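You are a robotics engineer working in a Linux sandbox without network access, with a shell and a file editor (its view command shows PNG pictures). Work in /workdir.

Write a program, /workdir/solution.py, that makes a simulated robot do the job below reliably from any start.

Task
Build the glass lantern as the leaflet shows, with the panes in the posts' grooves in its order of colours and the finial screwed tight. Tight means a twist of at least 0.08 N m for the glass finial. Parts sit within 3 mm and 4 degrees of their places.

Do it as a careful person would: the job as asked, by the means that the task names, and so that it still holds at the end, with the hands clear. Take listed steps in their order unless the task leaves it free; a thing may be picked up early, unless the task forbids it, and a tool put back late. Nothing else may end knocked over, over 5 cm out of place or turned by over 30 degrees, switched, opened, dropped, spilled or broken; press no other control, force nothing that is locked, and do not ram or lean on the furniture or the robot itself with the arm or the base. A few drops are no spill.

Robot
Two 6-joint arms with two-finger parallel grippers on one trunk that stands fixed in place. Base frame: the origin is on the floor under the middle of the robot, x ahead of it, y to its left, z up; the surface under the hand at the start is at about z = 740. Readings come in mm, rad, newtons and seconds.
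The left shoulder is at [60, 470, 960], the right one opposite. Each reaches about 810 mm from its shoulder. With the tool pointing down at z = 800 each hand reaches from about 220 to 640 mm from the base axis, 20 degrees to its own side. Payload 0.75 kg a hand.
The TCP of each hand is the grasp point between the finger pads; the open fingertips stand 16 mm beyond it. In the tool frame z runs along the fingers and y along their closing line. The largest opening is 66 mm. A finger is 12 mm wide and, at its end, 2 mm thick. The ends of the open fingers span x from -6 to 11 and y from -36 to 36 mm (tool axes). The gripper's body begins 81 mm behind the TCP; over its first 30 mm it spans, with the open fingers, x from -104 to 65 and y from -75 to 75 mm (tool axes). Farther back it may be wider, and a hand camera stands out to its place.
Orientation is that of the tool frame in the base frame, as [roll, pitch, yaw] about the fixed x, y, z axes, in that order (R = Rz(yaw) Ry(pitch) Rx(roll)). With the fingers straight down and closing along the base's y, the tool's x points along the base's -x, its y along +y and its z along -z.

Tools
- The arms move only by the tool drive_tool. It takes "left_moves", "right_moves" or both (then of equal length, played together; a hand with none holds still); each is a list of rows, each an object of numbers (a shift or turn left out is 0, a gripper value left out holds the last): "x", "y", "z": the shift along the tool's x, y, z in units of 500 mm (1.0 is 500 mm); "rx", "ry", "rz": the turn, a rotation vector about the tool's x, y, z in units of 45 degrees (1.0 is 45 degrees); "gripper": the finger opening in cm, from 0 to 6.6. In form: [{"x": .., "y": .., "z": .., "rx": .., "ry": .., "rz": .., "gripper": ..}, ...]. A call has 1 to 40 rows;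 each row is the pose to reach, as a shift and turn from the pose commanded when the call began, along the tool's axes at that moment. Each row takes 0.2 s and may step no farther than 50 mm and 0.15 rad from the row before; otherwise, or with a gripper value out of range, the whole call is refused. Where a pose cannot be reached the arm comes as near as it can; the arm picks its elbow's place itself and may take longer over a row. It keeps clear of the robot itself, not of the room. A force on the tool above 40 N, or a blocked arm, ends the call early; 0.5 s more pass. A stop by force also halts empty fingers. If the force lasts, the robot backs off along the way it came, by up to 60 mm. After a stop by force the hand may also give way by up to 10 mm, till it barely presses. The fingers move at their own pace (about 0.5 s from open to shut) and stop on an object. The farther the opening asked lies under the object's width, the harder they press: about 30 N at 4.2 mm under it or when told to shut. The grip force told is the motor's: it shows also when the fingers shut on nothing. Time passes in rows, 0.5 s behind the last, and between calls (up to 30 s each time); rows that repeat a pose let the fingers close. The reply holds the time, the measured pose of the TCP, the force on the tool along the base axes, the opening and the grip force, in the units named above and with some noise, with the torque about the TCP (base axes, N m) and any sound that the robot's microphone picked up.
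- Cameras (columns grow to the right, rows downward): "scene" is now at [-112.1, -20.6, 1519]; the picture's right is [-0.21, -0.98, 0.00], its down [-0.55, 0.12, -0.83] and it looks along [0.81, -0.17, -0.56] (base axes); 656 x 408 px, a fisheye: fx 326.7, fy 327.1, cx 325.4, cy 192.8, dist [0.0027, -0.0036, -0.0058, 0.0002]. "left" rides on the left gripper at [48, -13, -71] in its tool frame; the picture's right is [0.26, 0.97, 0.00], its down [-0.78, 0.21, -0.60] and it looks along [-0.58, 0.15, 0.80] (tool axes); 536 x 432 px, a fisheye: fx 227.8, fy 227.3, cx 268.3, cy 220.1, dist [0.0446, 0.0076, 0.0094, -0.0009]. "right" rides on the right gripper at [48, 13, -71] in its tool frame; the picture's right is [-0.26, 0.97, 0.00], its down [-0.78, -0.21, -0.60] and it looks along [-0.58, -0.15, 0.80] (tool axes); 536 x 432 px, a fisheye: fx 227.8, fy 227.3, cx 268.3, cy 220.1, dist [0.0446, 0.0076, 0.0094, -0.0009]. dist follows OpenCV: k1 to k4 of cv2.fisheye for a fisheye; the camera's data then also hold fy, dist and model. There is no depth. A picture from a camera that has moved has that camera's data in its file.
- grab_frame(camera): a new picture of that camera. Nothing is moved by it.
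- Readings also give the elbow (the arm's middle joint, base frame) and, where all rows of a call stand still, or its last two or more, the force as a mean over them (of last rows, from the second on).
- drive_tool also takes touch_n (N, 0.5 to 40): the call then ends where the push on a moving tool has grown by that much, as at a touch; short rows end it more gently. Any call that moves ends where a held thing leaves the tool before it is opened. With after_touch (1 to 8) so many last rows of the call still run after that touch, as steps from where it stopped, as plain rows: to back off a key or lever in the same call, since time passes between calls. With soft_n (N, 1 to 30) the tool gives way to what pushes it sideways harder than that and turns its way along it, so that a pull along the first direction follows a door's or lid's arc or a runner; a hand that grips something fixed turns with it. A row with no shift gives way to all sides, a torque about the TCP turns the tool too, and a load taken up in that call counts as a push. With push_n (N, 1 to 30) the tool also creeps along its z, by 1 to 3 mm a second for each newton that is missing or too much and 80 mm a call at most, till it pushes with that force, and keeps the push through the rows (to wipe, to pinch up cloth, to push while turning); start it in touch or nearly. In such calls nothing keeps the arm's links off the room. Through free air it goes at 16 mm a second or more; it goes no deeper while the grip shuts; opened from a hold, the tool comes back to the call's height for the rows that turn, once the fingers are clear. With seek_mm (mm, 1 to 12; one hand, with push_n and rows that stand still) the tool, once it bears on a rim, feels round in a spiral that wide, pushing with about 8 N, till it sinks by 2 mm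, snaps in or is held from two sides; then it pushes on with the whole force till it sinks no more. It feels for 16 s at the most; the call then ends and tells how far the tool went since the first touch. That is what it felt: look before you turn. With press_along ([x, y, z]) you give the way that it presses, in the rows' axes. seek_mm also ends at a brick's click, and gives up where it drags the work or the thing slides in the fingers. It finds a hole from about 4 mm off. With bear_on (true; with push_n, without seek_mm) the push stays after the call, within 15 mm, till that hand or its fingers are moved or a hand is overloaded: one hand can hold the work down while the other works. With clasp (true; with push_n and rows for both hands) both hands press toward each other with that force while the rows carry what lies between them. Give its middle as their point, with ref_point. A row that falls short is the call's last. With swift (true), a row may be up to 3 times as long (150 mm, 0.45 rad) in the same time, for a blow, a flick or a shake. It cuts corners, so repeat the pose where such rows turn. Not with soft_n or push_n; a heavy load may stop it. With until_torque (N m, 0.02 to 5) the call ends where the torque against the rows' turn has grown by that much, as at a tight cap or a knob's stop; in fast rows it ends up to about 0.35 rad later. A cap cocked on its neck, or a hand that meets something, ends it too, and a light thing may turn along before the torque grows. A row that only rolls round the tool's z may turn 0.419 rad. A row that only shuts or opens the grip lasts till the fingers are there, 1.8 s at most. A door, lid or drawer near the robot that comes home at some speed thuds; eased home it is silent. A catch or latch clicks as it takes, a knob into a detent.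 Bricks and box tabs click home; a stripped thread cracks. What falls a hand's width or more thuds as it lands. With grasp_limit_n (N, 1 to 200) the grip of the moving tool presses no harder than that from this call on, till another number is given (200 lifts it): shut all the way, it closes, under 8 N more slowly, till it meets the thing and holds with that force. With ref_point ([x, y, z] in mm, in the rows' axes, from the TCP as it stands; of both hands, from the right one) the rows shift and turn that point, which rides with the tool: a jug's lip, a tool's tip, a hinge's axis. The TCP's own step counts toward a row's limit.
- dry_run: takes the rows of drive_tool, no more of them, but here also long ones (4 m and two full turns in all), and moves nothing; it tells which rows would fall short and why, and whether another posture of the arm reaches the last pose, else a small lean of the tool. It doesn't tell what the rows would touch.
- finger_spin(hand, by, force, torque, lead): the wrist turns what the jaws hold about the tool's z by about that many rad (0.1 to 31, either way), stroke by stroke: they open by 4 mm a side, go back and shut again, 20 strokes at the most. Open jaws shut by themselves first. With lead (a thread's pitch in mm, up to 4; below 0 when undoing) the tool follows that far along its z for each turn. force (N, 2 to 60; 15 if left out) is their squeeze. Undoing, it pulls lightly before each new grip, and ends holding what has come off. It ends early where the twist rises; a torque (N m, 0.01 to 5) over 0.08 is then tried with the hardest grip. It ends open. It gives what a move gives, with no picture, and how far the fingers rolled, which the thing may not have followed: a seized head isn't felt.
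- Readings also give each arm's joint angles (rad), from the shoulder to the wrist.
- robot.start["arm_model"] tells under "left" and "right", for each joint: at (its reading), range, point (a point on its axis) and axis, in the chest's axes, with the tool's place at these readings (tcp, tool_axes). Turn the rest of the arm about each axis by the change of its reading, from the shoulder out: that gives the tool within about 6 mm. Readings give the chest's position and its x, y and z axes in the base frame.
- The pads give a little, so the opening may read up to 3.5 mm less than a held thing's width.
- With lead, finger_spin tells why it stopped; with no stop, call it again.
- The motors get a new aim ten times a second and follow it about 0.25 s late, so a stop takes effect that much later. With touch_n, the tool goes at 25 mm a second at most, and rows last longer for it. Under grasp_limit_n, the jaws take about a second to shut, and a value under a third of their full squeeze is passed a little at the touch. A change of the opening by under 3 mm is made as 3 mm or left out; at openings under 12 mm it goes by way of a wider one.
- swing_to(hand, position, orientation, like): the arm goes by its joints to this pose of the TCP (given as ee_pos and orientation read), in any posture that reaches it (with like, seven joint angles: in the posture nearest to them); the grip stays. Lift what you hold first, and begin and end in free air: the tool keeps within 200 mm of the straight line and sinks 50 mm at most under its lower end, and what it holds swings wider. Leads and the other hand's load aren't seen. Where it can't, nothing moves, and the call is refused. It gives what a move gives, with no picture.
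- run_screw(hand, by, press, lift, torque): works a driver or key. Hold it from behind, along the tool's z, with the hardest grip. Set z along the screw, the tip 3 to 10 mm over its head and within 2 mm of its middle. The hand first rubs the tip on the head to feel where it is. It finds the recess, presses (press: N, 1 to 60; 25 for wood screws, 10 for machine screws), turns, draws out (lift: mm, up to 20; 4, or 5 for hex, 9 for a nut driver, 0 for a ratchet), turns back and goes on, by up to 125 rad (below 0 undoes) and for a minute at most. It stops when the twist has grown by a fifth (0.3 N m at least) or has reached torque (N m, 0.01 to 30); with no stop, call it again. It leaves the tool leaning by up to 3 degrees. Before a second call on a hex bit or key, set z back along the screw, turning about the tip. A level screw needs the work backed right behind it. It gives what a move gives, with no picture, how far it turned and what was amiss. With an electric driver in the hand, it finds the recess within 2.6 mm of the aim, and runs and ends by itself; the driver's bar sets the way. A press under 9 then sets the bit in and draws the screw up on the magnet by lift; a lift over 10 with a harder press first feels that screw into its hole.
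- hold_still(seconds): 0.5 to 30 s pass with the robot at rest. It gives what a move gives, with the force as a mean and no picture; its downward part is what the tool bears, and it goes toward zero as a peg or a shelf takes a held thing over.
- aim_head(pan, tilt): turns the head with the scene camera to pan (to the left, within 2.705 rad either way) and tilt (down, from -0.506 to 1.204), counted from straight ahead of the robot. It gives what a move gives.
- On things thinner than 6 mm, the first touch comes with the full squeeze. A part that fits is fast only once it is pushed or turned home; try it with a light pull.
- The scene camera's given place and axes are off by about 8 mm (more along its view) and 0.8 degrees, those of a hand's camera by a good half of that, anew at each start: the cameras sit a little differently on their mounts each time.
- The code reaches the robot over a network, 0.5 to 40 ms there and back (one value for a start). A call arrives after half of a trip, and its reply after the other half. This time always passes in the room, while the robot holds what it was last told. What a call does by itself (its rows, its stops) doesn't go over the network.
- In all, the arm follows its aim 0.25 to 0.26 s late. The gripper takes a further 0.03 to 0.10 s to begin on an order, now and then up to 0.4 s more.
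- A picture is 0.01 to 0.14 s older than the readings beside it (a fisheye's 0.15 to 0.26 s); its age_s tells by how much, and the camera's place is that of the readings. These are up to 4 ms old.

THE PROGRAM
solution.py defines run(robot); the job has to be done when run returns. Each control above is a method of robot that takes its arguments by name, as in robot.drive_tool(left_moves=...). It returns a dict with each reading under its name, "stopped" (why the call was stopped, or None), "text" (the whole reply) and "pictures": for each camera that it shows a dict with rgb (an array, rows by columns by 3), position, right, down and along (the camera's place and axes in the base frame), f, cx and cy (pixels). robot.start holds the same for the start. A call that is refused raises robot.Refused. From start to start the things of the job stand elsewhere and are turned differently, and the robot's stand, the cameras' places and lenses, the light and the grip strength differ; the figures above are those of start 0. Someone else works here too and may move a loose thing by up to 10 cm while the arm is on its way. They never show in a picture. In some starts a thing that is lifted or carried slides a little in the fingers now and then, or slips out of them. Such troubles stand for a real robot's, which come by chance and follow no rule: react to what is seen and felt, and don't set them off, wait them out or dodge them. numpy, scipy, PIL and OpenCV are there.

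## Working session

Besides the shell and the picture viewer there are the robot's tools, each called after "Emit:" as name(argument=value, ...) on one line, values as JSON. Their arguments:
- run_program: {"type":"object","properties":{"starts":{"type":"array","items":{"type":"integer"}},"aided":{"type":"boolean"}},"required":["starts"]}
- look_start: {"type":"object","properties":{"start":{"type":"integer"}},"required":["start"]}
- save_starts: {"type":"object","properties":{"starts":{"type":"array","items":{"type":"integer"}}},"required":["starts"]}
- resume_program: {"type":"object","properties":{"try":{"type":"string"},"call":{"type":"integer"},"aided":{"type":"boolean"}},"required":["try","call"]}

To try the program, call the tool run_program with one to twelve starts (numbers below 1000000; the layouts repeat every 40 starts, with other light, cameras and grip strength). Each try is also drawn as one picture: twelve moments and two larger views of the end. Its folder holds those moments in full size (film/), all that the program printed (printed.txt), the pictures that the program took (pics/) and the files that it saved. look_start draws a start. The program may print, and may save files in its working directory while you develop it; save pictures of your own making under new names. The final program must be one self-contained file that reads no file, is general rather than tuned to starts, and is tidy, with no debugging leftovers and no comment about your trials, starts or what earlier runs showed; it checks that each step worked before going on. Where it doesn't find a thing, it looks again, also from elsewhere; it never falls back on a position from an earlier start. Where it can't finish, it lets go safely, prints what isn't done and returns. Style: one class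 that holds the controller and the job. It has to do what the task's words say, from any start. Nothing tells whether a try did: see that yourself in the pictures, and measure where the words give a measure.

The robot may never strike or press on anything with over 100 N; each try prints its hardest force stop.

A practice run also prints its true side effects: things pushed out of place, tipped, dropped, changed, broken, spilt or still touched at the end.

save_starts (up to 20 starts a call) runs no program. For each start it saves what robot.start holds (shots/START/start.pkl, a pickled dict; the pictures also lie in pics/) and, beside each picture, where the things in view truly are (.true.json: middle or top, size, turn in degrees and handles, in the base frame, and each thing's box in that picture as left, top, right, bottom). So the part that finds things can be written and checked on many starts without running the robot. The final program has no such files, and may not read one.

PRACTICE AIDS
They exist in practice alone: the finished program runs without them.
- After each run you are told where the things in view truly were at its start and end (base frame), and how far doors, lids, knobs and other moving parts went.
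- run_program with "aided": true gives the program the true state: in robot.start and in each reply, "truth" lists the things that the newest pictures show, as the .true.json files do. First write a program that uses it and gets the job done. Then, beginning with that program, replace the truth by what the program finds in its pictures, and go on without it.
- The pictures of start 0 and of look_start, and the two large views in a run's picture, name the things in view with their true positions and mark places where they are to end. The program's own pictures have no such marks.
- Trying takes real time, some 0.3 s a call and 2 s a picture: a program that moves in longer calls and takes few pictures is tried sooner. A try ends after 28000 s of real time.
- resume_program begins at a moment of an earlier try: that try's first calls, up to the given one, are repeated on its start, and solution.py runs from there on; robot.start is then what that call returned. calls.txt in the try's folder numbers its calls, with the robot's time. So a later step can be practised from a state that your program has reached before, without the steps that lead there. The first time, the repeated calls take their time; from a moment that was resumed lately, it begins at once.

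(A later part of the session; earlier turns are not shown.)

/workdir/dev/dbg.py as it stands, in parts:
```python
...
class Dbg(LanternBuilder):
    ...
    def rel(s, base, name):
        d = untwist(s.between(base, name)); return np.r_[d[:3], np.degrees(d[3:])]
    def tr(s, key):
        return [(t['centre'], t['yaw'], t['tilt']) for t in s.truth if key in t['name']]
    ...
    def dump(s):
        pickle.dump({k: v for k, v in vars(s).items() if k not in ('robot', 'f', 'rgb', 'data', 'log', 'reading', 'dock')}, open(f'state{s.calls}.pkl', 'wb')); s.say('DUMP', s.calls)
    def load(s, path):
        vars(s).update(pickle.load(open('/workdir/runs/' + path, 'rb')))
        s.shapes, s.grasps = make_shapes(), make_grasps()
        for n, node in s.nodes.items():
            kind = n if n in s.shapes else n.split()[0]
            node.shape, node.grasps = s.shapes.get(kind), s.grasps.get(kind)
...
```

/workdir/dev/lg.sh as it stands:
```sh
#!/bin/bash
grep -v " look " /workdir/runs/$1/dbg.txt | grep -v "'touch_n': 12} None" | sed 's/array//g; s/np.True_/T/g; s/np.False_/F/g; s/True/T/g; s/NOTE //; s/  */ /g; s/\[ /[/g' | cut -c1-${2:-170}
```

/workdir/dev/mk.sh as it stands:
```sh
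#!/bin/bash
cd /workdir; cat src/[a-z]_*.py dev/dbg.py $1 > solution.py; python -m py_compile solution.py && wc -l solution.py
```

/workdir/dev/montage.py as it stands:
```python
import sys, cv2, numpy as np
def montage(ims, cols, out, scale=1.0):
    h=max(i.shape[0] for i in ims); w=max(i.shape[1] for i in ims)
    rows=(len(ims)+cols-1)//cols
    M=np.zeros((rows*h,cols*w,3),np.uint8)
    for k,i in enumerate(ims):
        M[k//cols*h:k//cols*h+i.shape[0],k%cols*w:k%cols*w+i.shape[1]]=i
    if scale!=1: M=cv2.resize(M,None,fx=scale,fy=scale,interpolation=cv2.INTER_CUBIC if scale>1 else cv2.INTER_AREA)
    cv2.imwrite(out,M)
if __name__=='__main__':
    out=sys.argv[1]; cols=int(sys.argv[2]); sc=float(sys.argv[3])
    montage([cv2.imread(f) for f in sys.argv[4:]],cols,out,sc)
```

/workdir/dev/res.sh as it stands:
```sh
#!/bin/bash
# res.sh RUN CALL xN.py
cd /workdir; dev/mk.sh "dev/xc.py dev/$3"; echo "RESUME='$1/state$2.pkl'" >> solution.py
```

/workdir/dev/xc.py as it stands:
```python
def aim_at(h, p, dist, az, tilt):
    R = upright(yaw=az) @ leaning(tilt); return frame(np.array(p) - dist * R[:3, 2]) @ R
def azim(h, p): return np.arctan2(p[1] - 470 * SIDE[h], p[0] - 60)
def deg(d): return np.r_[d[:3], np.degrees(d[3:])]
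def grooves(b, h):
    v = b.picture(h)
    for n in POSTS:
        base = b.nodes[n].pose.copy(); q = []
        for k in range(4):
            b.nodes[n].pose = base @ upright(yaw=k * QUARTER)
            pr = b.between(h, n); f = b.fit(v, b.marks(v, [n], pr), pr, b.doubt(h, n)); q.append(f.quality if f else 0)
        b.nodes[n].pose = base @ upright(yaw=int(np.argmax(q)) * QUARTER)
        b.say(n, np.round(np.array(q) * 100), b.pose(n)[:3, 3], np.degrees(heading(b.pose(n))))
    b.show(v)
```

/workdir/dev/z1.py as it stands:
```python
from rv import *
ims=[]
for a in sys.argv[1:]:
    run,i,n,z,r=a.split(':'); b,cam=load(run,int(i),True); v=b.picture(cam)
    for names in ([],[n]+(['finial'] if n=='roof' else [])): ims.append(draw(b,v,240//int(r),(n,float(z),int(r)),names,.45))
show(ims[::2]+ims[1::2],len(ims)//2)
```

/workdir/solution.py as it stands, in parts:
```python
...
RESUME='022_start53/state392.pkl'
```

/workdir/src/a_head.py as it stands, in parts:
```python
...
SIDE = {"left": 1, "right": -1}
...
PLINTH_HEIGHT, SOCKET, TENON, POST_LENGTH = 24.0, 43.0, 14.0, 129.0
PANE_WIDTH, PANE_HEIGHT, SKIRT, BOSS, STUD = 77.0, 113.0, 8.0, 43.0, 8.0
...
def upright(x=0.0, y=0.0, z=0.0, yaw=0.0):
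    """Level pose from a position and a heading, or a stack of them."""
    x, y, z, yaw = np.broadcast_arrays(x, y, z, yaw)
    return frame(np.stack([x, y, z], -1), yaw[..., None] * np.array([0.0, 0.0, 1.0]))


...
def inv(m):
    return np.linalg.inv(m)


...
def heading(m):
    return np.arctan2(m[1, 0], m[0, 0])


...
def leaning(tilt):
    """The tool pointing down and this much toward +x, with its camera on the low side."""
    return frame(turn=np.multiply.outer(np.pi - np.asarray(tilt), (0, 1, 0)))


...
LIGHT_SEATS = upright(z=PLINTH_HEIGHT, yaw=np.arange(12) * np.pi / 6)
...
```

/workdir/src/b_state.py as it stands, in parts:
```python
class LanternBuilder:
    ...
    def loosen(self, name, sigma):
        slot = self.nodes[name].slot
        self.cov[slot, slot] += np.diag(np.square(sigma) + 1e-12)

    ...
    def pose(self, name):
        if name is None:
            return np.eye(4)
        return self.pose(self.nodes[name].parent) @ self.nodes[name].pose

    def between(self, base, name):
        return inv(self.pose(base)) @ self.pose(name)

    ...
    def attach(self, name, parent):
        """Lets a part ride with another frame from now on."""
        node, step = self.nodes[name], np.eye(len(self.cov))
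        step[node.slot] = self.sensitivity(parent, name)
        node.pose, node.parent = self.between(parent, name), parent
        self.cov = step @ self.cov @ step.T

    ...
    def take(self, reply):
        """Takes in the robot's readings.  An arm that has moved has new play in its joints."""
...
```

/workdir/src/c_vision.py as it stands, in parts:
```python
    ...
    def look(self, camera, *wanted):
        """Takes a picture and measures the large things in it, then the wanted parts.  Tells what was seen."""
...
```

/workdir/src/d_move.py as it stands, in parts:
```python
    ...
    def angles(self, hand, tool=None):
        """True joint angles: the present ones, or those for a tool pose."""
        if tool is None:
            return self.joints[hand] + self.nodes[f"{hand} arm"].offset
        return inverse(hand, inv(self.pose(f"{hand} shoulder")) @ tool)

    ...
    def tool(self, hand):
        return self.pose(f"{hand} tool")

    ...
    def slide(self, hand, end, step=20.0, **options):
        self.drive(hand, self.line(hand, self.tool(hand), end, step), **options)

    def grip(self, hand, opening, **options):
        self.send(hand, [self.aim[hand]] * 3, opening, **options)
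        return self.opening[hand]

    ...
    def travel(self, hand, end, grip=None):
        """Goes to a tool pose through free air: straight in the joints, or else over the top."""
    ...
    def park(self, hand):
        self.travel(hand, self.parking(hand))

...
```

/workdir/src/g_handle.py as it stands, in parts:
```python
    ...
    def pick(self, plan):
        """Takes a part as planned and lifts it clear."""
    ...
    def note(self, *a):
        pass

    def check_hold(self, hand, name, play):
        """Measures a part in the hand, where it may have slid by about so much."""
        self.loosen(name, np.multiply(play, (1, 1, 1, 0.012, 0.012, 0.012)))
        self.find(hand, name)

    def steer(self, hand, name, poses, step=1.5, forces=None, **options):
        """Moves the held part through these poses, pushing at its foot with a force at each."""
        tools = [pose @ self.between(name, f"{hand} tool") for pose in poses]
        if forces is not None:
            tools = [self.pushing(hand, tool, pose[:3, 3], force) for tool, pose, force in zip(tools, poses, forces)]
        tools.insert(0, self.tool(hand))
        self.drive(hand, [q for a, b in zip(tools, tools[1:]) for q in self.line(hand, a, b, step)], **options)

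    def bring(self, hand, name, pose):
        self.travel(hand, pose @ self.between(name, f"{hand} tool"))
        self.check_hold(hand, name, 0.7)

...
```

```bash
cd /workdir; cat dev/rv.py; cat dev/sh.py; ls runs/023_start53 | head -50; dev/lg.sh 023_start53 420; cd dev; python z1.py 022_start53:160:roof:45:30 022_start53:162:roof:45:60 023_start53:176:roof:50:60 023_start53:184:roof:50:60
```

```text
# reload a recorded look offline
import sys,glob,json,pickle,time
src=''.join(open(f).read() for f in sorted(glob.glob('/workdir/src/[a-z]_*.py'))); exec(compile(src,'src','exec'))
np.set_printoptions(precision=2,suppress=True,linewidth=200)
ST=pickle.load(open('/workdir/shots/0/start.pkl','rb'))
def deg(d): return np.r_[d[:3],np.degrees(d[3:])]
def load(run,i,after=False):
    d=pickle.load(open(f'/workdir/runs/{run}/v{i:03d}.pkl','rb')); s=pickle.loads(d['before'])
    b=LanternBuilder(SimpleNamespace(start=ST,grab_frame=lambda camera:{'pictures':{camera:d['data']}})); vars(b).update(s)
    for n,node in b.nodes.items():
        kind=n if n in b.shapes else n.split()[0]; node.shape,node.grasps=b.shapes.get(kind),b.grasps.get(kind)
        if after: node.pose=inv(d['poses'][node.parent])@d['poses'][n] if node.parent else d['poses'][n]
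    b.log=[]; b.report=lambda v,n,m,ft,seen: b.log.append(f"{n} {len(m.points)} q{ft.quality:.2f} c{ft.colour:.2f} s{ft.surprise:.0f}{'' if seen else ' NO'}")
    b.note=lambda *a: b.log.append(' '.join(str(deg(x).round(1) if np.shape(x)==(6,) else round(x,2) if isinstance(x,float) else x) for x in a))
    b.d=d; return b,d['camera']
def draw(b,view,sc=2,crop=None,names=None,gamma=.7):
    im=cv2.resize((255*(b.d['data']['rgb'][:,:,::-1]/255.)**gamma).astype(np.uint8),None,fx=sc,fy=sc,interpolation=cv2.INTER_CUBIC)
    for n in b.parts() if names is None else names:
        P=b.between(view.camera,n); m=b.marks(view,[n],P)
        for u in (project(view,carry(P,m.points))+.5)*sc-.5: cv2.circle(im,(int(u[0]*16),int(u[1]*16)),12,(255,0,255),-1,cv2.LINE_AA,4)
    if isinstance(crop,tuple):
        n,z,r=crop; c=project(view,carry(b.between(view.camera,n),np.array([[0,0,z]])))[0]; c=np.clip(c,r,np.array(view.open.shape[::-1])-r).astype(int); crop=[*(c-r),*(c+r)]
    if crop: im=np.ascontiguousarray(im[int(crop[1]*sc):int(crop[3]*sc),int(crop[0]*sc):int(crop[2]*sc)])
    return im
from montage import montage
def show(ims,cols): montage(ims,cols,'/workdir/tmp/m.png')
# sh.py run cols scale [crop x0,y0,x1,y1] ids... : overlays
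import sys,pickle,cv2,numpy as np
from montage import montage
run,cols,sc=sys.argv[1],int(sys.argv[2]),float(sys.argv[3]); ims=[]; crop=None; raw=False
for a in sys.argv[4:]:
    if a=='raw': raw=not raw; continue
    if ',' in a: crop=[int(x) for x in a.split(',')]; continue
    d=pickle.load(open(f'/workdir/runs/{run}/v{int(a):03d}.pkl','rb'))
    im=cv2.resize((255*(d['data']['rgb'][:,:,::-1]/255.)**.7).astype(np.uint8),None,fx=sc,fy=sc,interpolation=cv2.INTER_CUBIC)
    if not raw:
        for u in (d['pts']+.5)*sc-.5: cv2.circle(im,(int(u[0]*16),int(u[1]*16)),10,(255,0,255),-1,cv2.LINE_AA,4)
    if crop: im=np.ascontiguousarray(im[int(crop[1]*sc):int(crop[3]*sc),int(crop[0]*sc):int(crop[2]*sc)])
    cv2.putText(im,a,(4,16),0,.6,(0,255,255),2); ims.append(im)
montage(ims,cols,'/workdir/tmp/m.png')
calls.txt
dbg.txt
film
film.png
log.pkl
pics
printed.txt
solution.py
state414.pkl
v171.pkl
v172.pkl
v173.pkl
v174.pkl
v175.pkl
v176.pkl
v177.pkl
v178.pkl
v179.pkl
v180.pkl
v181.pkl
v182.pkl
v183.pkl
v184.pkl
[399 706s] pick finial [-0.3 -0.3 0.5 0.1 -0.1 -0.1] F [0. -0.2 1.3]
[400 708s] width 26.6 26.0 F [1.3 -0.6 7. ]
[406 716s] z16 [2.5 -0.5 16.3 0.1 -0. -0.3] [-0.9 0.2 131.3 3. 3. 0.4] [1.2 0.2 23.1] 0.63 [([303.0, -3.0, 942.0], 73.0, 1)] [([299.0, -2.0, 896.0], 87.0, 0)] F [0.9 1.9 0.7]
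[408 717s] z11 [2. -1.3 10. -0.4 0.2 -0.3] [-0.8 0.4 131.4 5. 4.3 3.7] [1.3 0.2 23. ] 0.63 [([302.0, -3.0, 936.0], 73.0, 1)] [([300.0, -1.0, 896.0], 87.0, 0)] F [0.3 0.8 8.4]
[410 718s] z11 [2. -1. 10. -0.3 -0.2 0. ] [-1. 0.5 131.4 7.3 4.2 0.6] [1.3 0.2 23. ] 0.63 [([302.0, -3.0, 936.0], 73.0, 1)] [([299.0, -1.0, 896.0], 87.0, 0)] F [2.2 3.1 2.6]
[412 720s] z6 [1.3 0.1 9.9 0.5 -0.1 -0.2] [-1.6 0.8 131.4 7.9 4.7 -2.3] [1.3 0.2 23. ] 0.63 [([300.0, -1.0, 935.0], 73.0, 0)] [([300.0, -1.0, 897.0], 87.0, 0)] F [0.8 1.7 5.4]
[414 723s] z4 [-0.8 0.2 9. 0.3 0.1 0.1] [-1.1 1.1 131.4 8. 2.1 -8.1] [1.3 0.3 23.1] 0.64 [([300.0, -1.0, 935.0], 73.0, 0)] [([300.0, -1.0, 896.0], 87.0, 0)] F [-0.7 -1.1 10.9]
[414 723s] DUMP 414
[415 723s] REPLY finger_spin {'hand': 'right', 'by': 3, 'force': 15, 'torque': 0.12, 'lead': 1.0} None | fingers rolled: 3.002 strokes: 3
[415 750s] 0.35, 0.14, -0.06] | left_wrist_torque: [0.0, 0.05, -0.01] | left_grip_width: 51.8 | left_grip_force: 0.0 | left_joint angles: [-0.693, -0.73, 0.0, 2.372, 0.709, 1.477, -1.625] | left_elbow: [-60.1, 371.0, 1222.9] | right_ee_pos: [298.6, 3.6, 949.0] | right_orientation: [3.138, 0.04, 2.786] | right_ft_force: [0.5, 0.6, 0.0] | right_mean force: [0.42, 0.62, 0.46] | right_wrist_torque: [0.01, -0.01, 0.02] | 
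[416 750s] spin3 [-1.1 0.4 9.1 -0.7 0.8 -50.8] [-0.9 1.1 131.4 0.9 0.8 -16.2] [1.4 0.1 26.2] 1.52 [([299.0, -1.0, 935.0], -98.0, 0)] [([299.0, -1.0, 896.0], 87.0, 0)] F [0.5 0.6 0. ]
[417 750s] REPLY finger_spin {'hand': 'right', 'by': 6.3, 'force': 15, 'torque': 0.12, 'lead': 1.0} None | fingers rolled: 6.301 strokes: 3
[417 791s] 0.15, -0.08, 0.11] | left_wrist_torque: [-0.02, 0.01, 0.02] | left_grip_width: 51.8 | left_grip_force: 0.0 | left_joint angles: [-0.695, -0.731, 0.0, 2.372, 0.709, 1.478, -1.627] | left_elbow: [-59.8, 370.1, 1222.8] | right_ee_pos: [301.2, 7.0, 953.6] | right_orientation: [3.14, 0.03, 2.775] | right_ft_force: [1.1, 1.1, 0.3] | right_mean force: [0.9, 1.4, 0.93] | right_wrist_torque: [-0.03, -0.03, 0.06] | 
[418 791s] spin6.3 [-1. 0.4 8.2 -0.5 0.7 -50.8] [-1. 0.4 131.4 -1.8 -1.4 -20.7] [1.8 -5.3 32.1] 1.53 [([299.0, -2.0, 934.0], -98.0, 0)] [([299.0, -2.0, 896.0], 87.0, 0)] F [1.1 1.1 0.3]
[419 791s] REPLY finger_spin {'hand': 'right', 'by': 12.6, 'force': 15, 'torque': 0.12, 'lead': 1.0} None | fingers rolled: 11.781 strokes: 5
[419 874s] .02, -0.1, 0.03] | left_wrist_torque: [0.0, 0.0, -0.02] | left_grip_width: 51.8 | left_grip_force: 0.0 | left_joint angles: [-0.695, -0.731, 0.0, 2.372, 0.709, 1.478, -1.627] | left_elbow: [-59.8, 370.1, 1222.8] | right_ee_pos: [303.9, 5.9, 943.7] | right_orientation: [3.129, 0.011, 1.496] | right_ft_force: [-0.1, 0.9, -0.8] | right_mean force: [0.88, 1.72, 0.16] | right_wrist_torque: [0.0, 0.01, 0.02] | r
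[420 874s] spin12.6 [0.1 0.7 5.6 0.6 0.6 -50.9] [-0.7 0.2 131.4 -2.1 -4.2 -7.7] [-3.2 -3.1 24.7] 2.8 [([300.0, -2.0, 932.0], -46.0, 0)] [([300.0, -2.0, 896.0], 87.0, 0)] F [-0.1 0.9 -0.8]
[421 874s] REPLY finger_spin {'hand': 'right', 'by': 25, 'force': 15, 'torque': 0.12, 'lead': 1.0} the twist at the wrist rose to the torque asked for | fingers rolled: 7.714 strokes: 7 stopped: the twist at the wrist rose to the torque asked for
[421 973s] width: 51.8 | left_grip_force: 0.0 | left_joint angles: [-0.695, -0.731, 0.0, 2.372, 0.709, 1.478, -1.627] | left_elbow: [-59.8, 370.1, 1222.8] | right_ee_pos: [302.0, 7.5, 917.4] | right_orientation: [3.135, -0.014, 0.106] | right_ft_force: [-0.6, -0.8, 0.2] | right_mean force: [-0.53, -1.24, -0.1] | right_wrist_torque: [0.04, -0.03, -0.01] | right_grip_width: 66.1 | right_grip_force: 0.0 | right_joint an
[422 973s] spin25 [1.1 0. 4.4 0.4 -0.8 -50.8] [-0.8 0.9 131.4 -2.7 -4.1 -14.7] [-2.4 3.1 -0.6] -2.09 [([299.0, 0.0, 931.0], -96.0, 0)] [([299.0, 0.0, 896.0], 87.0, 0)] F [-0.6 -0.8 0.2]
```

View /workdir/tmp/m.png

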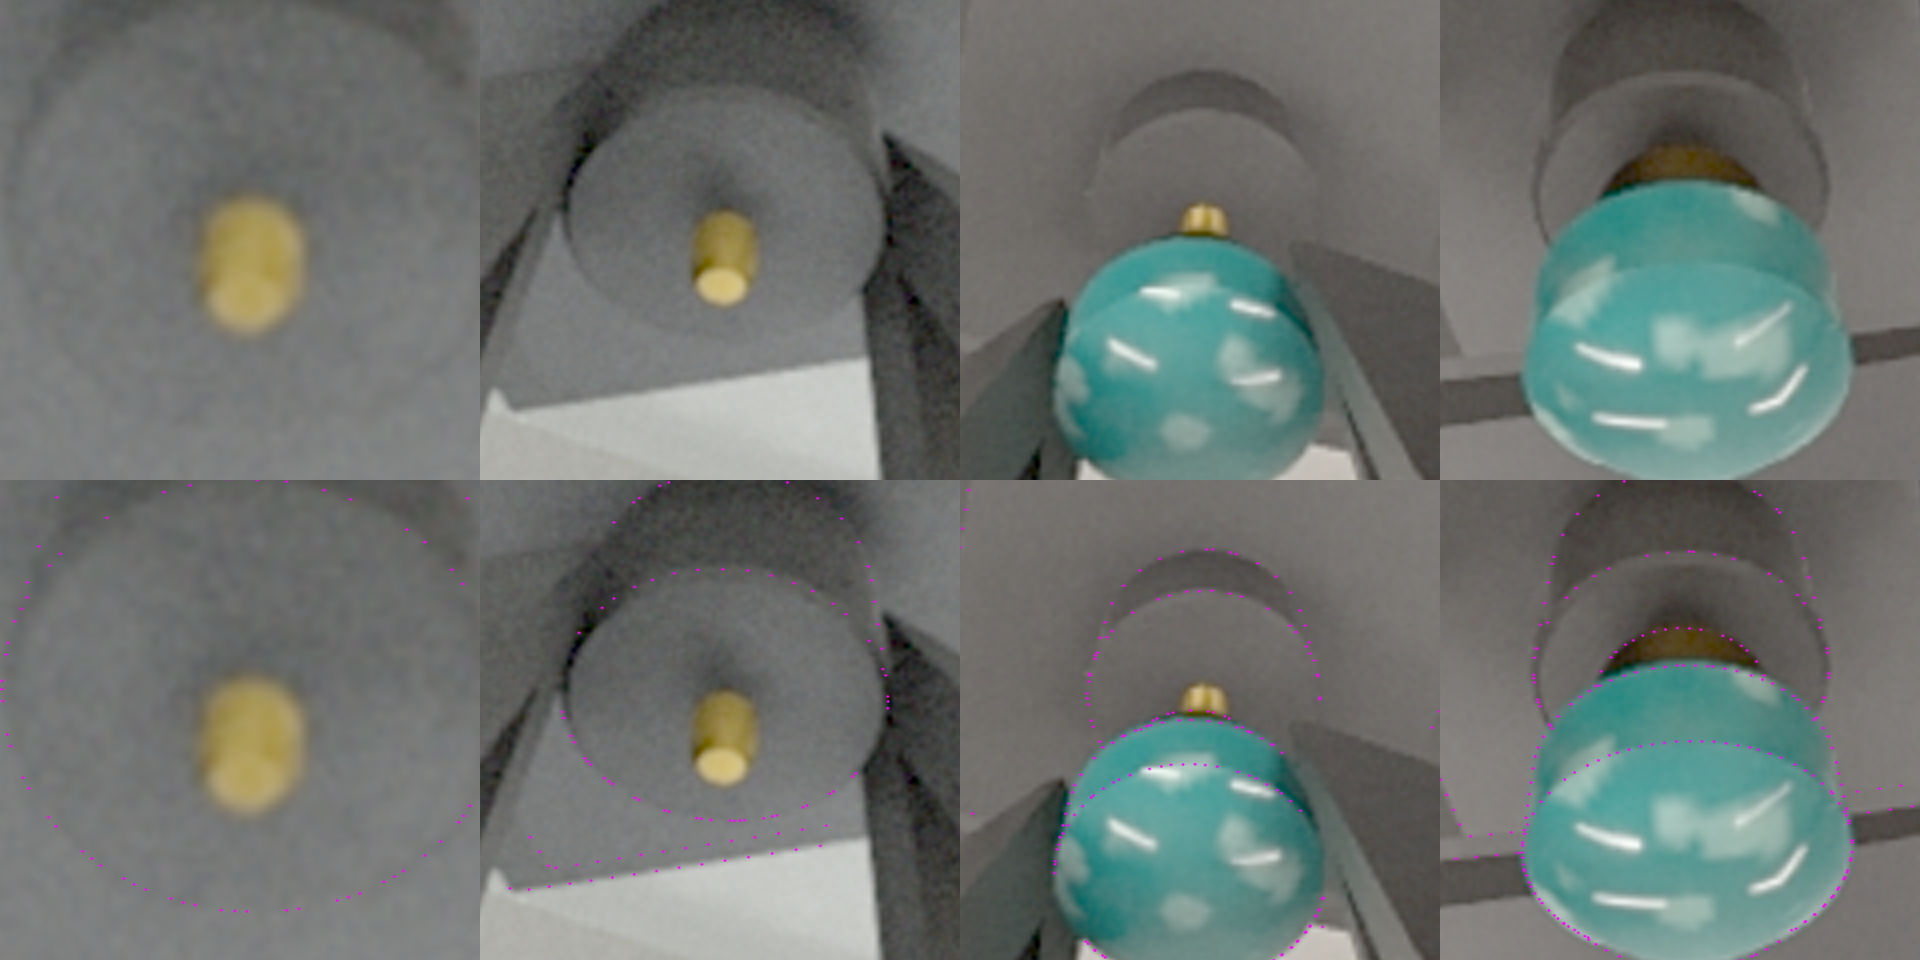

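View /workdir/runs/023_start53/film.png

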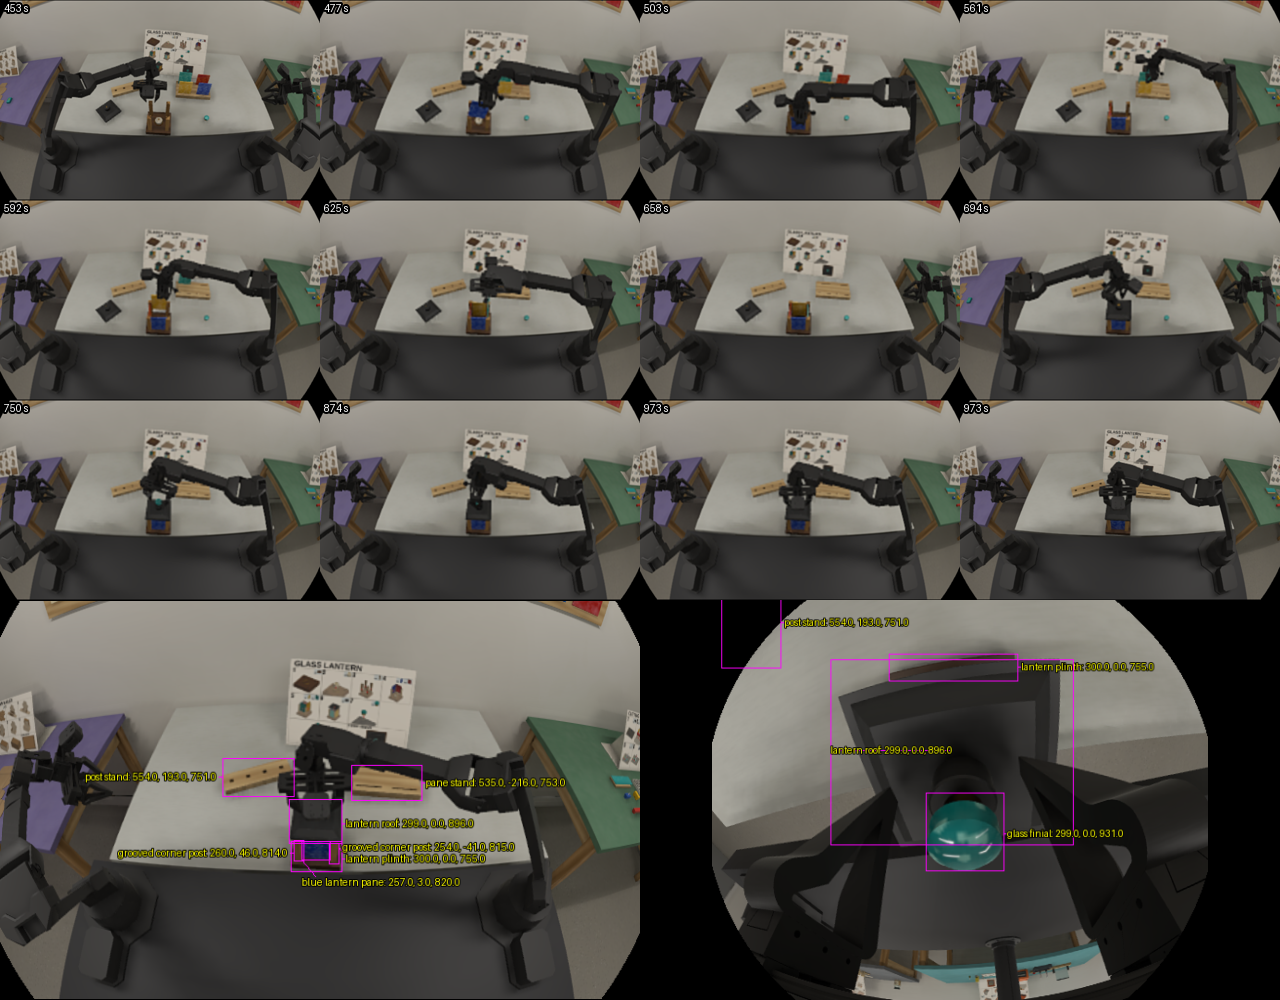

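```bash
cd /workdir; cat > dev/x11.py <<'EOF'
def job(b):
    b.load(RESUME); b.take(b.robot.start)
    name = 'finial'
    plan = b.plan(name, b.pose('roof') @ LIGHT_SEATS @ upright(z=BOSS - PLINTH_HEIGHT), 25, steep=True); hand = plan.hand
    b.pick(plan)
    seat = inv(b.pose('roof')) @ plan.seat
    b.bring(hand, name, b.pose('roof') @ seat @ upright(z=30))
    def say(tag):
        b.loosen(name, (.3,.3,.5,.005,.005,.0)); b.loosen('roof', (.3,.3,.1,.002,.002,.005)); v = b.look(hand, 'roof', name)
        b.note(tag, b.rel('roof', name)[:3] - (0, 0, BOSS), b.rel('plinth', 'roof'), b.rel(hand + ' tool', name)[:3], b.angles(hand)[5], b.tr('finial'), b.tr('roof'), b.tr('plinth'), np.array(b.reading[hand + '_wrist_torque']) * 100)
    def roll(to, step, **o):
        s = -SIDE[hand]; turn = to - s * b.aim[hand][5]; n = int(abs(turn) / step) + 1
        r = b.take(b.robot.drive_tool(**{hand + '_moves': [dict(rz=float(turn * (i + 1) / n / (np.pi / 4))) for i in range(n)]}, **o))
        b.aim[hand] = b.joints[hand] if r['stopped'] else np.r_[b.aim[hand][:5], s * to]
        return r['stopped']
    def here(z):
        return b.pose('roof') @ upright(z=BOSS + z, yaw=heading(b.between('roof', name)))
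    roll(-2.8, .4); b.check_hold(hand, name, .7)
    for z in (16, 12, 12):
        b.steer(hand, name, [here(z)], 4); say(f'z{z}')
    b.steer(hand, name, [here(7)], 1, [(0, 0, -2)], free=False); say('z7'); b.dump()
    for k in range(12):
        stop = roll(2.8, .15, until_torque=0.15); say(f'turn {k} {stop}')
        b.attach(name, 'roof'); b.grip(hand, 44); b.loosen(name, (.5,.5,1,.01,.01,0)); say('open')
        if stop and k and last: break
        last = stop
        roll(-2.8, .4); say('back')
        z = b.rel('roof', name)[2]
        t = b.pose('roof') @ upright(z=z + 17, yaw=heading(b.between('roof', hand + ' tool') @ inv(leaning(0)))) @ leaning(0) @ upright(z=-8)
        b.slide(hand, t); say('set'); b.note(b.grip(hand, 0)); b.attach(name, hand + ' tool')
    b.slide(hand, upright(z=40) @ b.tool(hand), 8); b.park(hand)
    p = b.pose('roof')[:3, 3] + (0, 0, BOSS); b.travel('left', aim_at('left', p, 60, azim('left', p), 1.0)); b.look('left', 'roof', name)
EOF
dev/res.sh 022_start53 392 x11.py
```

```text
1443 solution.py
```

Emit:
resume_program(try="022_start53", call=392, aided=true)

```text
start 53: the program ran to its end; ended at 856 s after 93 calls; force stops 0; side effects: none; picture: runs/024_start53/film.png
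truly, at the start (base frame, mm): lantern plinth middle [372.0, 15.0, 755.0], turned 58.0 degrees; grooved corner post middle [526.0, 270.0, 812.0], turned -70.0 degrees; grooved corner post middle [545.0, 218.0, 812.0], turned -70.0 degrees; grooved corner post middle [565.0, 167.0, 812.0], turned 20.0 degrees; grooved corner post middle [584.0, 115.0, 812.0], turned -160.0 degrees; teal lantern pane middle [582.0, -164.0, 802.0], turned -95.0 degrees; yellow lantern pane middle [503.0, -157.0, 802.0], turned -95.0 degrees; red lantern pane middle [569.0, -275.0, 802.0], turned -95.0 degrees; blue lantern pane middle [493.0, -268.0, 802.0], turned -95.0 degrees; battery tea light middle [401.0, -248.0, 759.0], turned -136.0 degrees; lantern roof middle [379.0, 294.0, 765.0], turned 44.0 degrees; glass finial middle [326.0, -267.0, 754.0], turned 73.0 degrees; pane stand middle [536.0, -216.0, 753.0], turned -95.0 degrees; lantern leaflet middle [776.0, -110.0, 873.0], turned -99.0 degrees; post stand middle [555.0, 192.0, 751.0], turned -70.0 degrees
truly, at the end (base frame, mm): lantern plinth middle [299.0, -1.0, 755.0], turned 78.0 degrees; grooved corner post middle [332.0, -52.0, 814.0], turned 79.0 degrees; grooved corner post middle [350.0, 32.0, 814.0], turned 168.0 degrees; grooved corner post middle [248.0, -34.0, 814.0], turned -12.0 degrees; grooved corner post middle [266.0, 49.0, 814.0], turned -104.0 degrees; teal lantern pane middle [290.0, -43.0, 820.0], turned 168.0 degrees; red lantern pane middle [308.0, 41.0, 820.0], turned 168.0 degrees; blue lantern pane middle [257.0, 7.0, 820.0], turned -102.0 degrees; lantern roof middle [299.0, -1.0, 896.0], turned 79.0 degrees; glass finial middle [299.0, -1.0, 929.0], turned -102.0 degrees; post stand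 middle [554.0, 193.0, 751.0], turned -69.0 degrees; pane stand middle [535.0, -216.0, 753.0], turned -95.0 degrees
```

```bash
cd /workdir; dev/lg.sh 024_start53 330 | grep -v REPLY | sed 's/\.0,/,/g; s/\.0\]/]/g'; grep REPLY runs/024_start53/dbg.txt | cut -c1-250; tail -3 runs/024_start53/dbg.txt | cut -c1-200
```

```text
[399 706s] pick finial [-0.3 -0.2 0.4 0.3 0. -0.1] F [0.7 0.1 0.7]
[400 708s] width 26.6 26.5 F [-0.6 0.6 4.8]
[406 716s] jump pane stand [13.5 -8.4 0.1 -0.1 -0. 3.1] 0.48 1.15 F [1.1 3. 0.3]
[408 718s] jump pane stand [-6.2 11.2 -0.1 -0. -0. -3.2] 0.55 1.07 F [-0.6 0.6 1.5]
[408 718s] z16 [1.2 -3. 10.3] [-0.7 0.4 131.7 3.5 -0.3 -1.6] [1.5 0.2 22.8] -2.75 [([300, -5, 936], -94, 2)] [([300, -2, 896], 87, 0)] [([300, -2, 755], 87, 0)] [-3. 1. -6.] F [-0.6 0.6 1.5]
[410 720s] z12 [0.8 0.3 9.4] [-0.4 0. 131.7 0.7 1.2 -1.8] [1.5 0.1 22.8] -2.75 [([301, -3, 935], -94, 0)] [([301, -3, 897], 87, 0)] [([300, -2, 755], 87, 0)] [-3. -7. 10.] F [2.3 3.9 0.5]
[412 721s] z12 [0.7 0.1 9.4] [-0.5 -0.2 131.7 -0.8 2.7 -3.1] [1.4 0.2 22.9] -2.75 [([300, -3, 935], -94, 0)] [([300, -3, 897], 87, 0)] [([300, -2, 755], 87, 0)] [9. -3. 5.] F [1.8 1.7 -1.8]
[414 724s] z7 [0.7 0.2 9.3] [-0.4 -0.1 131.7 -1.5 -0.9 -10.1] [1.4 0.2 22.9] -2.75 [([300, -2, 935], -94, 0)] [([300, -2, 896], 87, 0)] [([300, -2, 755], 87, 0)] [-26. -11. 0.] F [1.7 2.2 10.7]
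[414 724s] DUMP 414
[416 732s] turn 0 None [0.3 0.8 8.1] [-0.7 0. 131.7 -1.5 -4.6 -103. ] [1.3 0.2 23. ] 2.84 [([299, -2, 934], -54, 0)] [([299, -2, 896], 86, 0)] [([300, -2, 755], 87, 0)] [-5. -4. 5.] F [0.1 -0.3 8.3]
[418 734s] open [0.4 0.8 8. ] [-0.9 -0. 131.7 1.4 -5.1 -52.3] [2. 0.7 19.2] 2.85 [([299, -2, 934], -54, 0)] [([299, -2, 896], 86, 0)] [([300, -2, 755], 87, 0)] [-1. 3. 1.] F [0.4 0.9 1.2]
[420 738s] jump pane stand [3.7 -13.3 0.2 -0.1 -0. 3.7] 0.41 0.93 F [0.9 1.8 1.1]
[420 738s] jump roof [0.3 0.7 0.1 0.3 -0.2 4. ] 0.6 1.18 F [0.9 1.8 1.1]
[420 738s] back [0.6 0.5 8.2] [-0.6 0.6 131.8 18.7 -12.3 177.9] [3.8 -0.6 14.7] -2.73 [([299, -2, 934], -54, 0)] [([299, -2, 896], 86, 0)] [([300, -2, 755], 87, 0)] [-3. -3. -3.] F [0.9 1.8 1.1]
[422 739s] jump pane stand [-18. 14.2 0.1 -0. 0. -3.6] 0.56 1.12 F [0.2 -0.1 -1. ]
[422 739s] jump roof [-0.7 -1.7 -0.1 -0.4 0.2 -3.8] 0.56 1.17 F [0.2 -0.1 -1. ]
[422 739s] set [0.5 0.5 8.3] [-1.2 -1. 131.7 -8.4 -1.5 -40. ] [-0.6 0.7 26.4] -2.73 [([299, -2, 934], -54, 0)] [([299, -2, 896], 86, 0)] [([300, -2, 755], 87, 0)] [5. 1. -1.] F [0.2 -0.1 -1. ]
[423 741s] 26.6 F [0.3 1.4 -0.1]
[425 749s] jump finial [-1.6 -0.4 0.3 0.4 1.4 -0.2] 0.99 1.05 F [0.4 1.4 0.2]
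[425 749s] turn 1 None [0.2 1.1 7.8] [-1.1 0.2 132.7 7.4 -18.6 -110.7] [0.5 0.2 26.5] 2.84 [([299, -1, 935], -13, 1)] [([299, -1, 899], 86, 1)] [([300, -2, 755], 87, 0)] [-7. 1. 3.] F [0.4 1.4 0.2]
[427 751s] open [0.4 1. 7.4] [-1.1 0.3 132.3 0.7 -13.1 -51.8] [0.4 0.5 29.2] 2.85 [([299, -1, 933], -12, 0)] [([299, -1, 896], 86, 0)] [([300, -2, 755], 87, 0)] [4. 3. 6.] F [-0.8 -0.9 -0.6]
[429 754s] jump pane stand [20.8 -14.8 0.7 -0.1 0.1 5. ] 0.39 1.08 F [0.5 0.7 -0.2]
[429 754s] jump roof [-0.1 -1. -0.9 -0.3 0.2 4.7] 0.59 1.11 F [0.5 0.7 -0.2]
[429 754s] back [0.4 0.7 7.5] [-1.2 -0.6 131.4 -17.1 -2.1 219. ] [-0.7 1.1 30.6] -2.74 [([299, -1, 933], -12, 0)] [([299, -1, 896], 86, 0)] [([300, -2, 755], 87, 0)] [6. -3. -3.] F [0.5 0.7 -0.2]
[431 756s] jump pane stand [-4.4 14.6 -0.3 -0. -0. -4.3] 0.47 1.01 F [-1.1 -4.2 -1.1]
[431 756s] jump roof [-0. 1.8 -0.1 0.3 -0.1 -4.3] 0.53 1.17 F [-1.1 -4.2 -1.1]
[431 756s] set [0.5 0.5 7.5] [-1.4 1. 131.4 -2.5 -3.6 -29.5] [2. -0.4 23.5] -2.75 [([299, -1, 933], -12, 0)] [([299, -1, 896], 86, 0)] [([300, -2, 755], 87, 0)] [0. -2. -5.] F [-1.1 -4.2 -1.1]
[432 757s] 26.6 F [0.3 -1.2 1.8]
[434 766s] turn 2 None [0.2 0.8 6.5] [-1.3 1.3 131.5 -6.8 -6.4 -85.6] [1.8 -0.2 23.9] 2.85 [([299, 0, 933], 27, 0)] [([299, 0, 897], 86, 0)] [([300, -2, 755], 87, 0)] [-2. -6. 7.] F [-0.7 -0.8 0.6]
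[436 767s] open [0.2 0.6 6.4] [-1.4 0.9 131.6 -2.7 -6. -54. ] [-0.8 -0.2 24. ] 2.85 [([299, -1, 932], 27, 0)] [([299, -1, 896], 86, 0)] [([300, -2, 755], 87, 0)] [-2. 0. 2.] F [0.5 0.9 1.3]
[438 771s] jump pane stand [12.4 -7.8 0.2 -0.1 0. 2.9] 0.5 1.16 F [-1.3 -2.8 -1.4]
[438 771s] back [0.2 0.4 6.5] [-1.4 0.6 131.7 -1.5 -5.7 -53.6] [1.3 0. 23.5] -2.73 [([299, -1, 932], 27, 0)] [([299, -1, 896], 86, 0)] [([300, -2, 755], 87, 0)] [3. -1. 0.] F [-1.3 -2.8 -1.4]
[440 772s] jump pane stand [-11.8 8.3 0.2 -0. 0. -2.7] 0.63 1.15 F [1.8 4.5 0.5]
[440 772s] set [0.2 0.3 6.4] [-1.4 0.5 131.7 -3.1 -5.3 -45. ] [-0.1 0.9 24.1] -2.74 [([299, -1, 932], 27, 0)] [([299, -1, 896], 86, 0)] [([300, -2, 755], 87, 0)] [-2. -1. 2.] F [1.8 4.5 0.5]
[441 774s] 26.3 F [1.9 4.3 1.1]
[443 782s] turn 3 None [-0.2 -0.6 5.4] [-1.4 0.1 131.9 2.8 -2.2 -73.3] [-0.1 -0.2 24.3] 2.85 [([299, -3, 932], 67, 0)] [([299, -3, 897], 86, 0)] [([300, -2, 755], 87, 0)] [1. 1. 5.] F [0.4 1.5 0.7]
[445 784s] open [-0.1 0.1 5. ] [-1.5 -0.2 131.8 3.5 -2. -75.5] [0.4 -0.1 25.7] 2.85 [([299, -3, 932], 67, 0)] [([299, -3, 896], 86, 0)] [([300, -2, 755], 87, 0)] [2. 0. 3.] F [0.9 0.4 -0.4]
[447 788s] jump pane stand [7.8 -13.9 0.2 -0.1 -0. 3.8] 0.44 0.98 F [2. 3.6 0.8]
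[447 788s] back [0. 0.2 5. ] [-1.3 -0.1 131.9 2.8 0.1 -75.6] [0. -0.2 27. ] -2.73 [([299, -3, 932], 67, 0)] [([299, -3, 896], 86, 0)] [([300, -2, 755], 87, 0)] [-1. -2. -5.] F [2. 3.6 0.8]
[449 789s] jump pane stand [-7.1 13.1 -0.2 -0. -0. -3.5] 0.53 1.05 F [1.3 1.1 2. ]
[449 789s] set [0. 0.2 5.2] [-1.4 -0.5 131.9 3.1 -2.7 -74.6] [-1.5 -0.3 25.8] -2.72 [([299, -3, 932], 67, 0)] [([299, -3, 896], 86, 0)] [([300, -2, 755], 87, 0)] [0. 3. 3.] F [1.3 1.1 2. ]
[450 790s] 26.3 F [-1.1 -2.5 1.3]
[452 798s] turn 4 None [0.1 0.4 4.5] [-1.5 -1.1 131.9 1.7 -5. -119.6] [-0.7 -0.1 25.1] 2.84 [([299, -3, 931], 109, 0)] [([299, -3, 897], 86, 0)] [([300, -2, 755], 87, 0)] [-2. -18. 3.] F [-0.5 -0.4 0.7]
[454 800s] open [0.3 0.4 4.4] [-1.6 -1. 131.9 3.6 -4.3 -59.5] [-0.7 -0.1 23.1] 2.84 [([299, -3, 931], 109, 0)] [([299, -3, 896], 86, 0)] [([300, -2, 755], 87, 0)] [4. -2. 5.] F [-0.2 -0.6 0.6]
[456 804s] jump pane stand [15.4 -10.3 -0.3 -0. -0.1 3.4] 0.46 1.09 F [-0.7 -1.7 -0.2]
[456 804s] back [0.3 0.5 4.5] [-1.6 -0.9 132. 1.9 -3.2 -60.2] [1.8 -1. 21.7] -2.74 [([299, -3, 931], 109, 0)] [([299, -3, 896], 86, 0)] [([300, -2, 755], 87, 0)] [-1. -1. 0.] F [-0.7 -1.7 -0.2]
[458 805s] jump pane stand [-9.1 10.3 -0.2 -0. -0. -3.2] 0.53 1.07 F [0.5 1.2 -0.9]
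[458 805s] set [0.3 0.2 4.5] [-1.7 -1. 132.1 1.6 -2.6 -46.9] [0.6 -0.1 24.3] -2.74 [([299, -3, 931], 109, 0)] [([299, -3, 896], 86, 0)] [([300, -2, 755], 87, 0)] [2. 0. 6.] F [0.5 1.2 -0.9]
[459 807s] 26.6 F [-0.5 -0.2 0.3]
[461 815s] turn 5 None [0.1 0.7 4. ] [-1.6 -0.5 132.3 5.8 -10.7 -139.6] [1.1 -0. 24.6] 2.84 [([299, -1, 932], 149, 1)] [([299, -1, 899], 86, 1)] [([300, -2, 755], 87, 0)] [-3. 2. 2.] F [2.5 3.9 -1.4]
[463 817s] open [0.3 0.7 3.5] [-1.8 -0.1 132.2 0.7 -5. -56.4] [2.2 0.5 27.3] 2.84 [([299, -1, 930], 150, 0)] [([299, -1, 896], 86, 0)] [([300, -2, 755], 87, 0)] [1. 2. 0.] F [0.2 0.6 -1.4]
[465 820s] jump pane stand [16.4 -11.8 -0. -0.1 -0. 3.5] 0.43 1.14 F [1.4 3.6 0.5]
[465 820s] back [0.4 0.9 3.3] [-1.7 0.2 132.2 -1.8 -3.2 -56.7] [0.8 0.3 29.1] -2.74 [([299, -1, 930], 150, 0)] [([299, -1, 896], 86, 0)] [([300, -2, 755], 87, 0)] [-1. 1. 1.] F [1.4 3.6 0.5]
[467 822s] jump pane stand [-3.6 11.5 -0.2 -0. -0. -3. ] 0.57 1.08 F [-2.9 -2.6 0.1]
[467 822s] set [0.6 0.5 3.8] [-1.7 0.4 132.1 -5.4 0.7 -31.5] [1.2 -0.4 26.1] -2.75 [([299, -1, 930], 150, 0)] [([299, -1, 896], 86, 0)] [([300, -2, 755], 87, 0)] [1. -4. -2.] F [-2.9 -2.6 0.1]
[468 823s] 26.6 F [-1.7 -2.1 -0.4]
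[470 830s] turn 6 stopped in row 30 (right hand): the torque grew by the amount asked; the commanded pose is now the measured one [-0.6 0.3 3.4] [0.1 -0.2 132.1 -8.7 0.6 -91.9] [1.1 -0.1 25.3] 1.55 [([300, -1, 929], -95, 0)] [([300, -1, 897], 86, 0)] [([300, -2, 755], 87, 0)] [4. -16. -4.] F [0. -0.1 0.9]
[472 832s] open [-0.5 0.2 3.2] [-0.2 -0.3 132.2 -7. 1.8 -102. ] [0. -0.9 25.5] 1.55 [([300, -2, 929], -95, 0)] [([300, -2, 896], 85, 0)] [([300, -2, 755], 87, 0)] [-1. -5. -3.] F [0.3 1.8 -0.4]
[474 835s] jump pane stand [15.1 -10.2 0.4 -0.1 0. 3.4] 0.51 1.14 F [-1. -1.6 -0.7]
[474 835s] back [-0.3 0.1 3.1] [-0. -0.5 132.2 -5.5 4.2 -102. ] [-0.3 -0.2 25.8] -2.74 [([300, -2, 929], -95, 0)] [([300, -2, 896], 85, 0)] [([300, -2, 755], 87, 0)] [4. 1. -3.] F [-1. -1.6 -0.7]
[476 836s] jump pane stand [-3.8 10.8 -0.2 -0. -0. -3.3] 0.57 1.07 F [1. -0.6 -1.1]
[476 836s] set [0.1 0.1 2.9] [-0.1 -0.5 132.3 -2.9 2. -101.1] [-0.3 0.2 26. ] -2.75 [([300, -2, 929], -95, 0)] [([300, -2, 896], 85, 0)] [([300, -2, 755], 87, 0)] [0. 1. 0.] F [1. -0.6 -1.1]
[477 838s] 26.6 F [-0.7 0.1 0. ]
[479 839s] jump roof [-1.7 0.2 1.4 0. 0.2 -5.8] 0.49 1.17 F [0.1 0.3 -0.5]
[479 839s] turn 7 stopped in row 3 (right hand): the torque grew by the amount asked; the commanded pose is now the measured one [0.3 0. 2.9] [-1.6 -0.2 133.8 -1.3 13.1 -431.9] [-0.4 -0. 26.2] -2.65 [([299, -1, 930], -101, 0)] [([299, -1, 898], 80, 0)] [([299, -1, 755], 78, 0)] [-3. -2. -11.] F [0.1 0.3 -
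[481 841s] open [0.2 0.1 2.9] [-1.4 -0.2 133.2 -3.4 8.4 -453.9] [0.1 -1. 27.3] -2.65 [([299, -1, 929], -102, 0)] [([299, -1, 896], 79, 0)] [([299, -1, 755], 78, 0)] [0. 0. -1.] F [-0.9 -2.2 -2. ]
[485 856s] jump finial [0.8 -0.5 -1.3 -2.1 -1. -0.1] 0.74 0.89 F [-1.2 1.3 -0.5]
[415 724s] REPLY drive_tool {'until_torque': 0.15} None | right joints allow a turn about the tool's z of: [0.175, -5.76]
[424 741s] REPLY drive_tool {'until_torque': 0.15} None | right joints allow a turn about the tool's z of: [0.175, -5.76]
[433 757s] REPLY drive_tool {'until_torque': 0.15} None | right joints allow a turn about the tool's z of: [0.175, -5.76]
[442 774s] REPLY drive_tool {'until_torque': 0.15} None | right joints allow a turn about the tool's z of: [0.175, -5.76]
[451 790s] REPLY drive_tool {'until_torque': 0.15} None | right joints allow a turn about the tool's z of: [0.175, -5.76]
[460 807s] REPLY drive_tool {'until_torque': 0.15} None | right joints allow a turn about the tool's z of: [0.175, -5.76]
[469 823s] REPLY drive_tool {'until_torque': 0.15} stopped in row 30 (right hand): the torque grew by the amount asked; the commanded pose is now the measured one | right joints allow a turn about the tool's z of: [1.571, -4.538] stopped in row 30 (r
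[478 838s] REPLY drive_tool {'until_torque': 0.15} stopped in row 3 (right hand): the torque grew by the amount asked; the commanded pose is now the measured one | right joints allow a turn about the tool's z of: [5.76, -0.349] stopped in row 3 (righ
[481 841s] NOTE open [0.2 0.1 2.9] [  -1.4   -0.2  133.2   -3.4    8.4 -453.9] [ 0.1 -1.  27.3] -2.65 [([299.0, -1.0, 929.0], -102.0, 0)] [([299.0, -1.0, 896.0], 79.0, 0)] [([299.0, -1.0, 755.0], 78.0
[485 856s] NOTE jump finial [ 0.8 -0.5 -1.3 -2.1 -1.  -0.1] 0.74 0.89 F [-1.2  1.3 -0.5]
[485 856s] look 211 left post stand 79 q0.94 c0.87 s1, roof 292 q0.66 c0.81 s3, finial 76 q0.68 c0.68 s0
```

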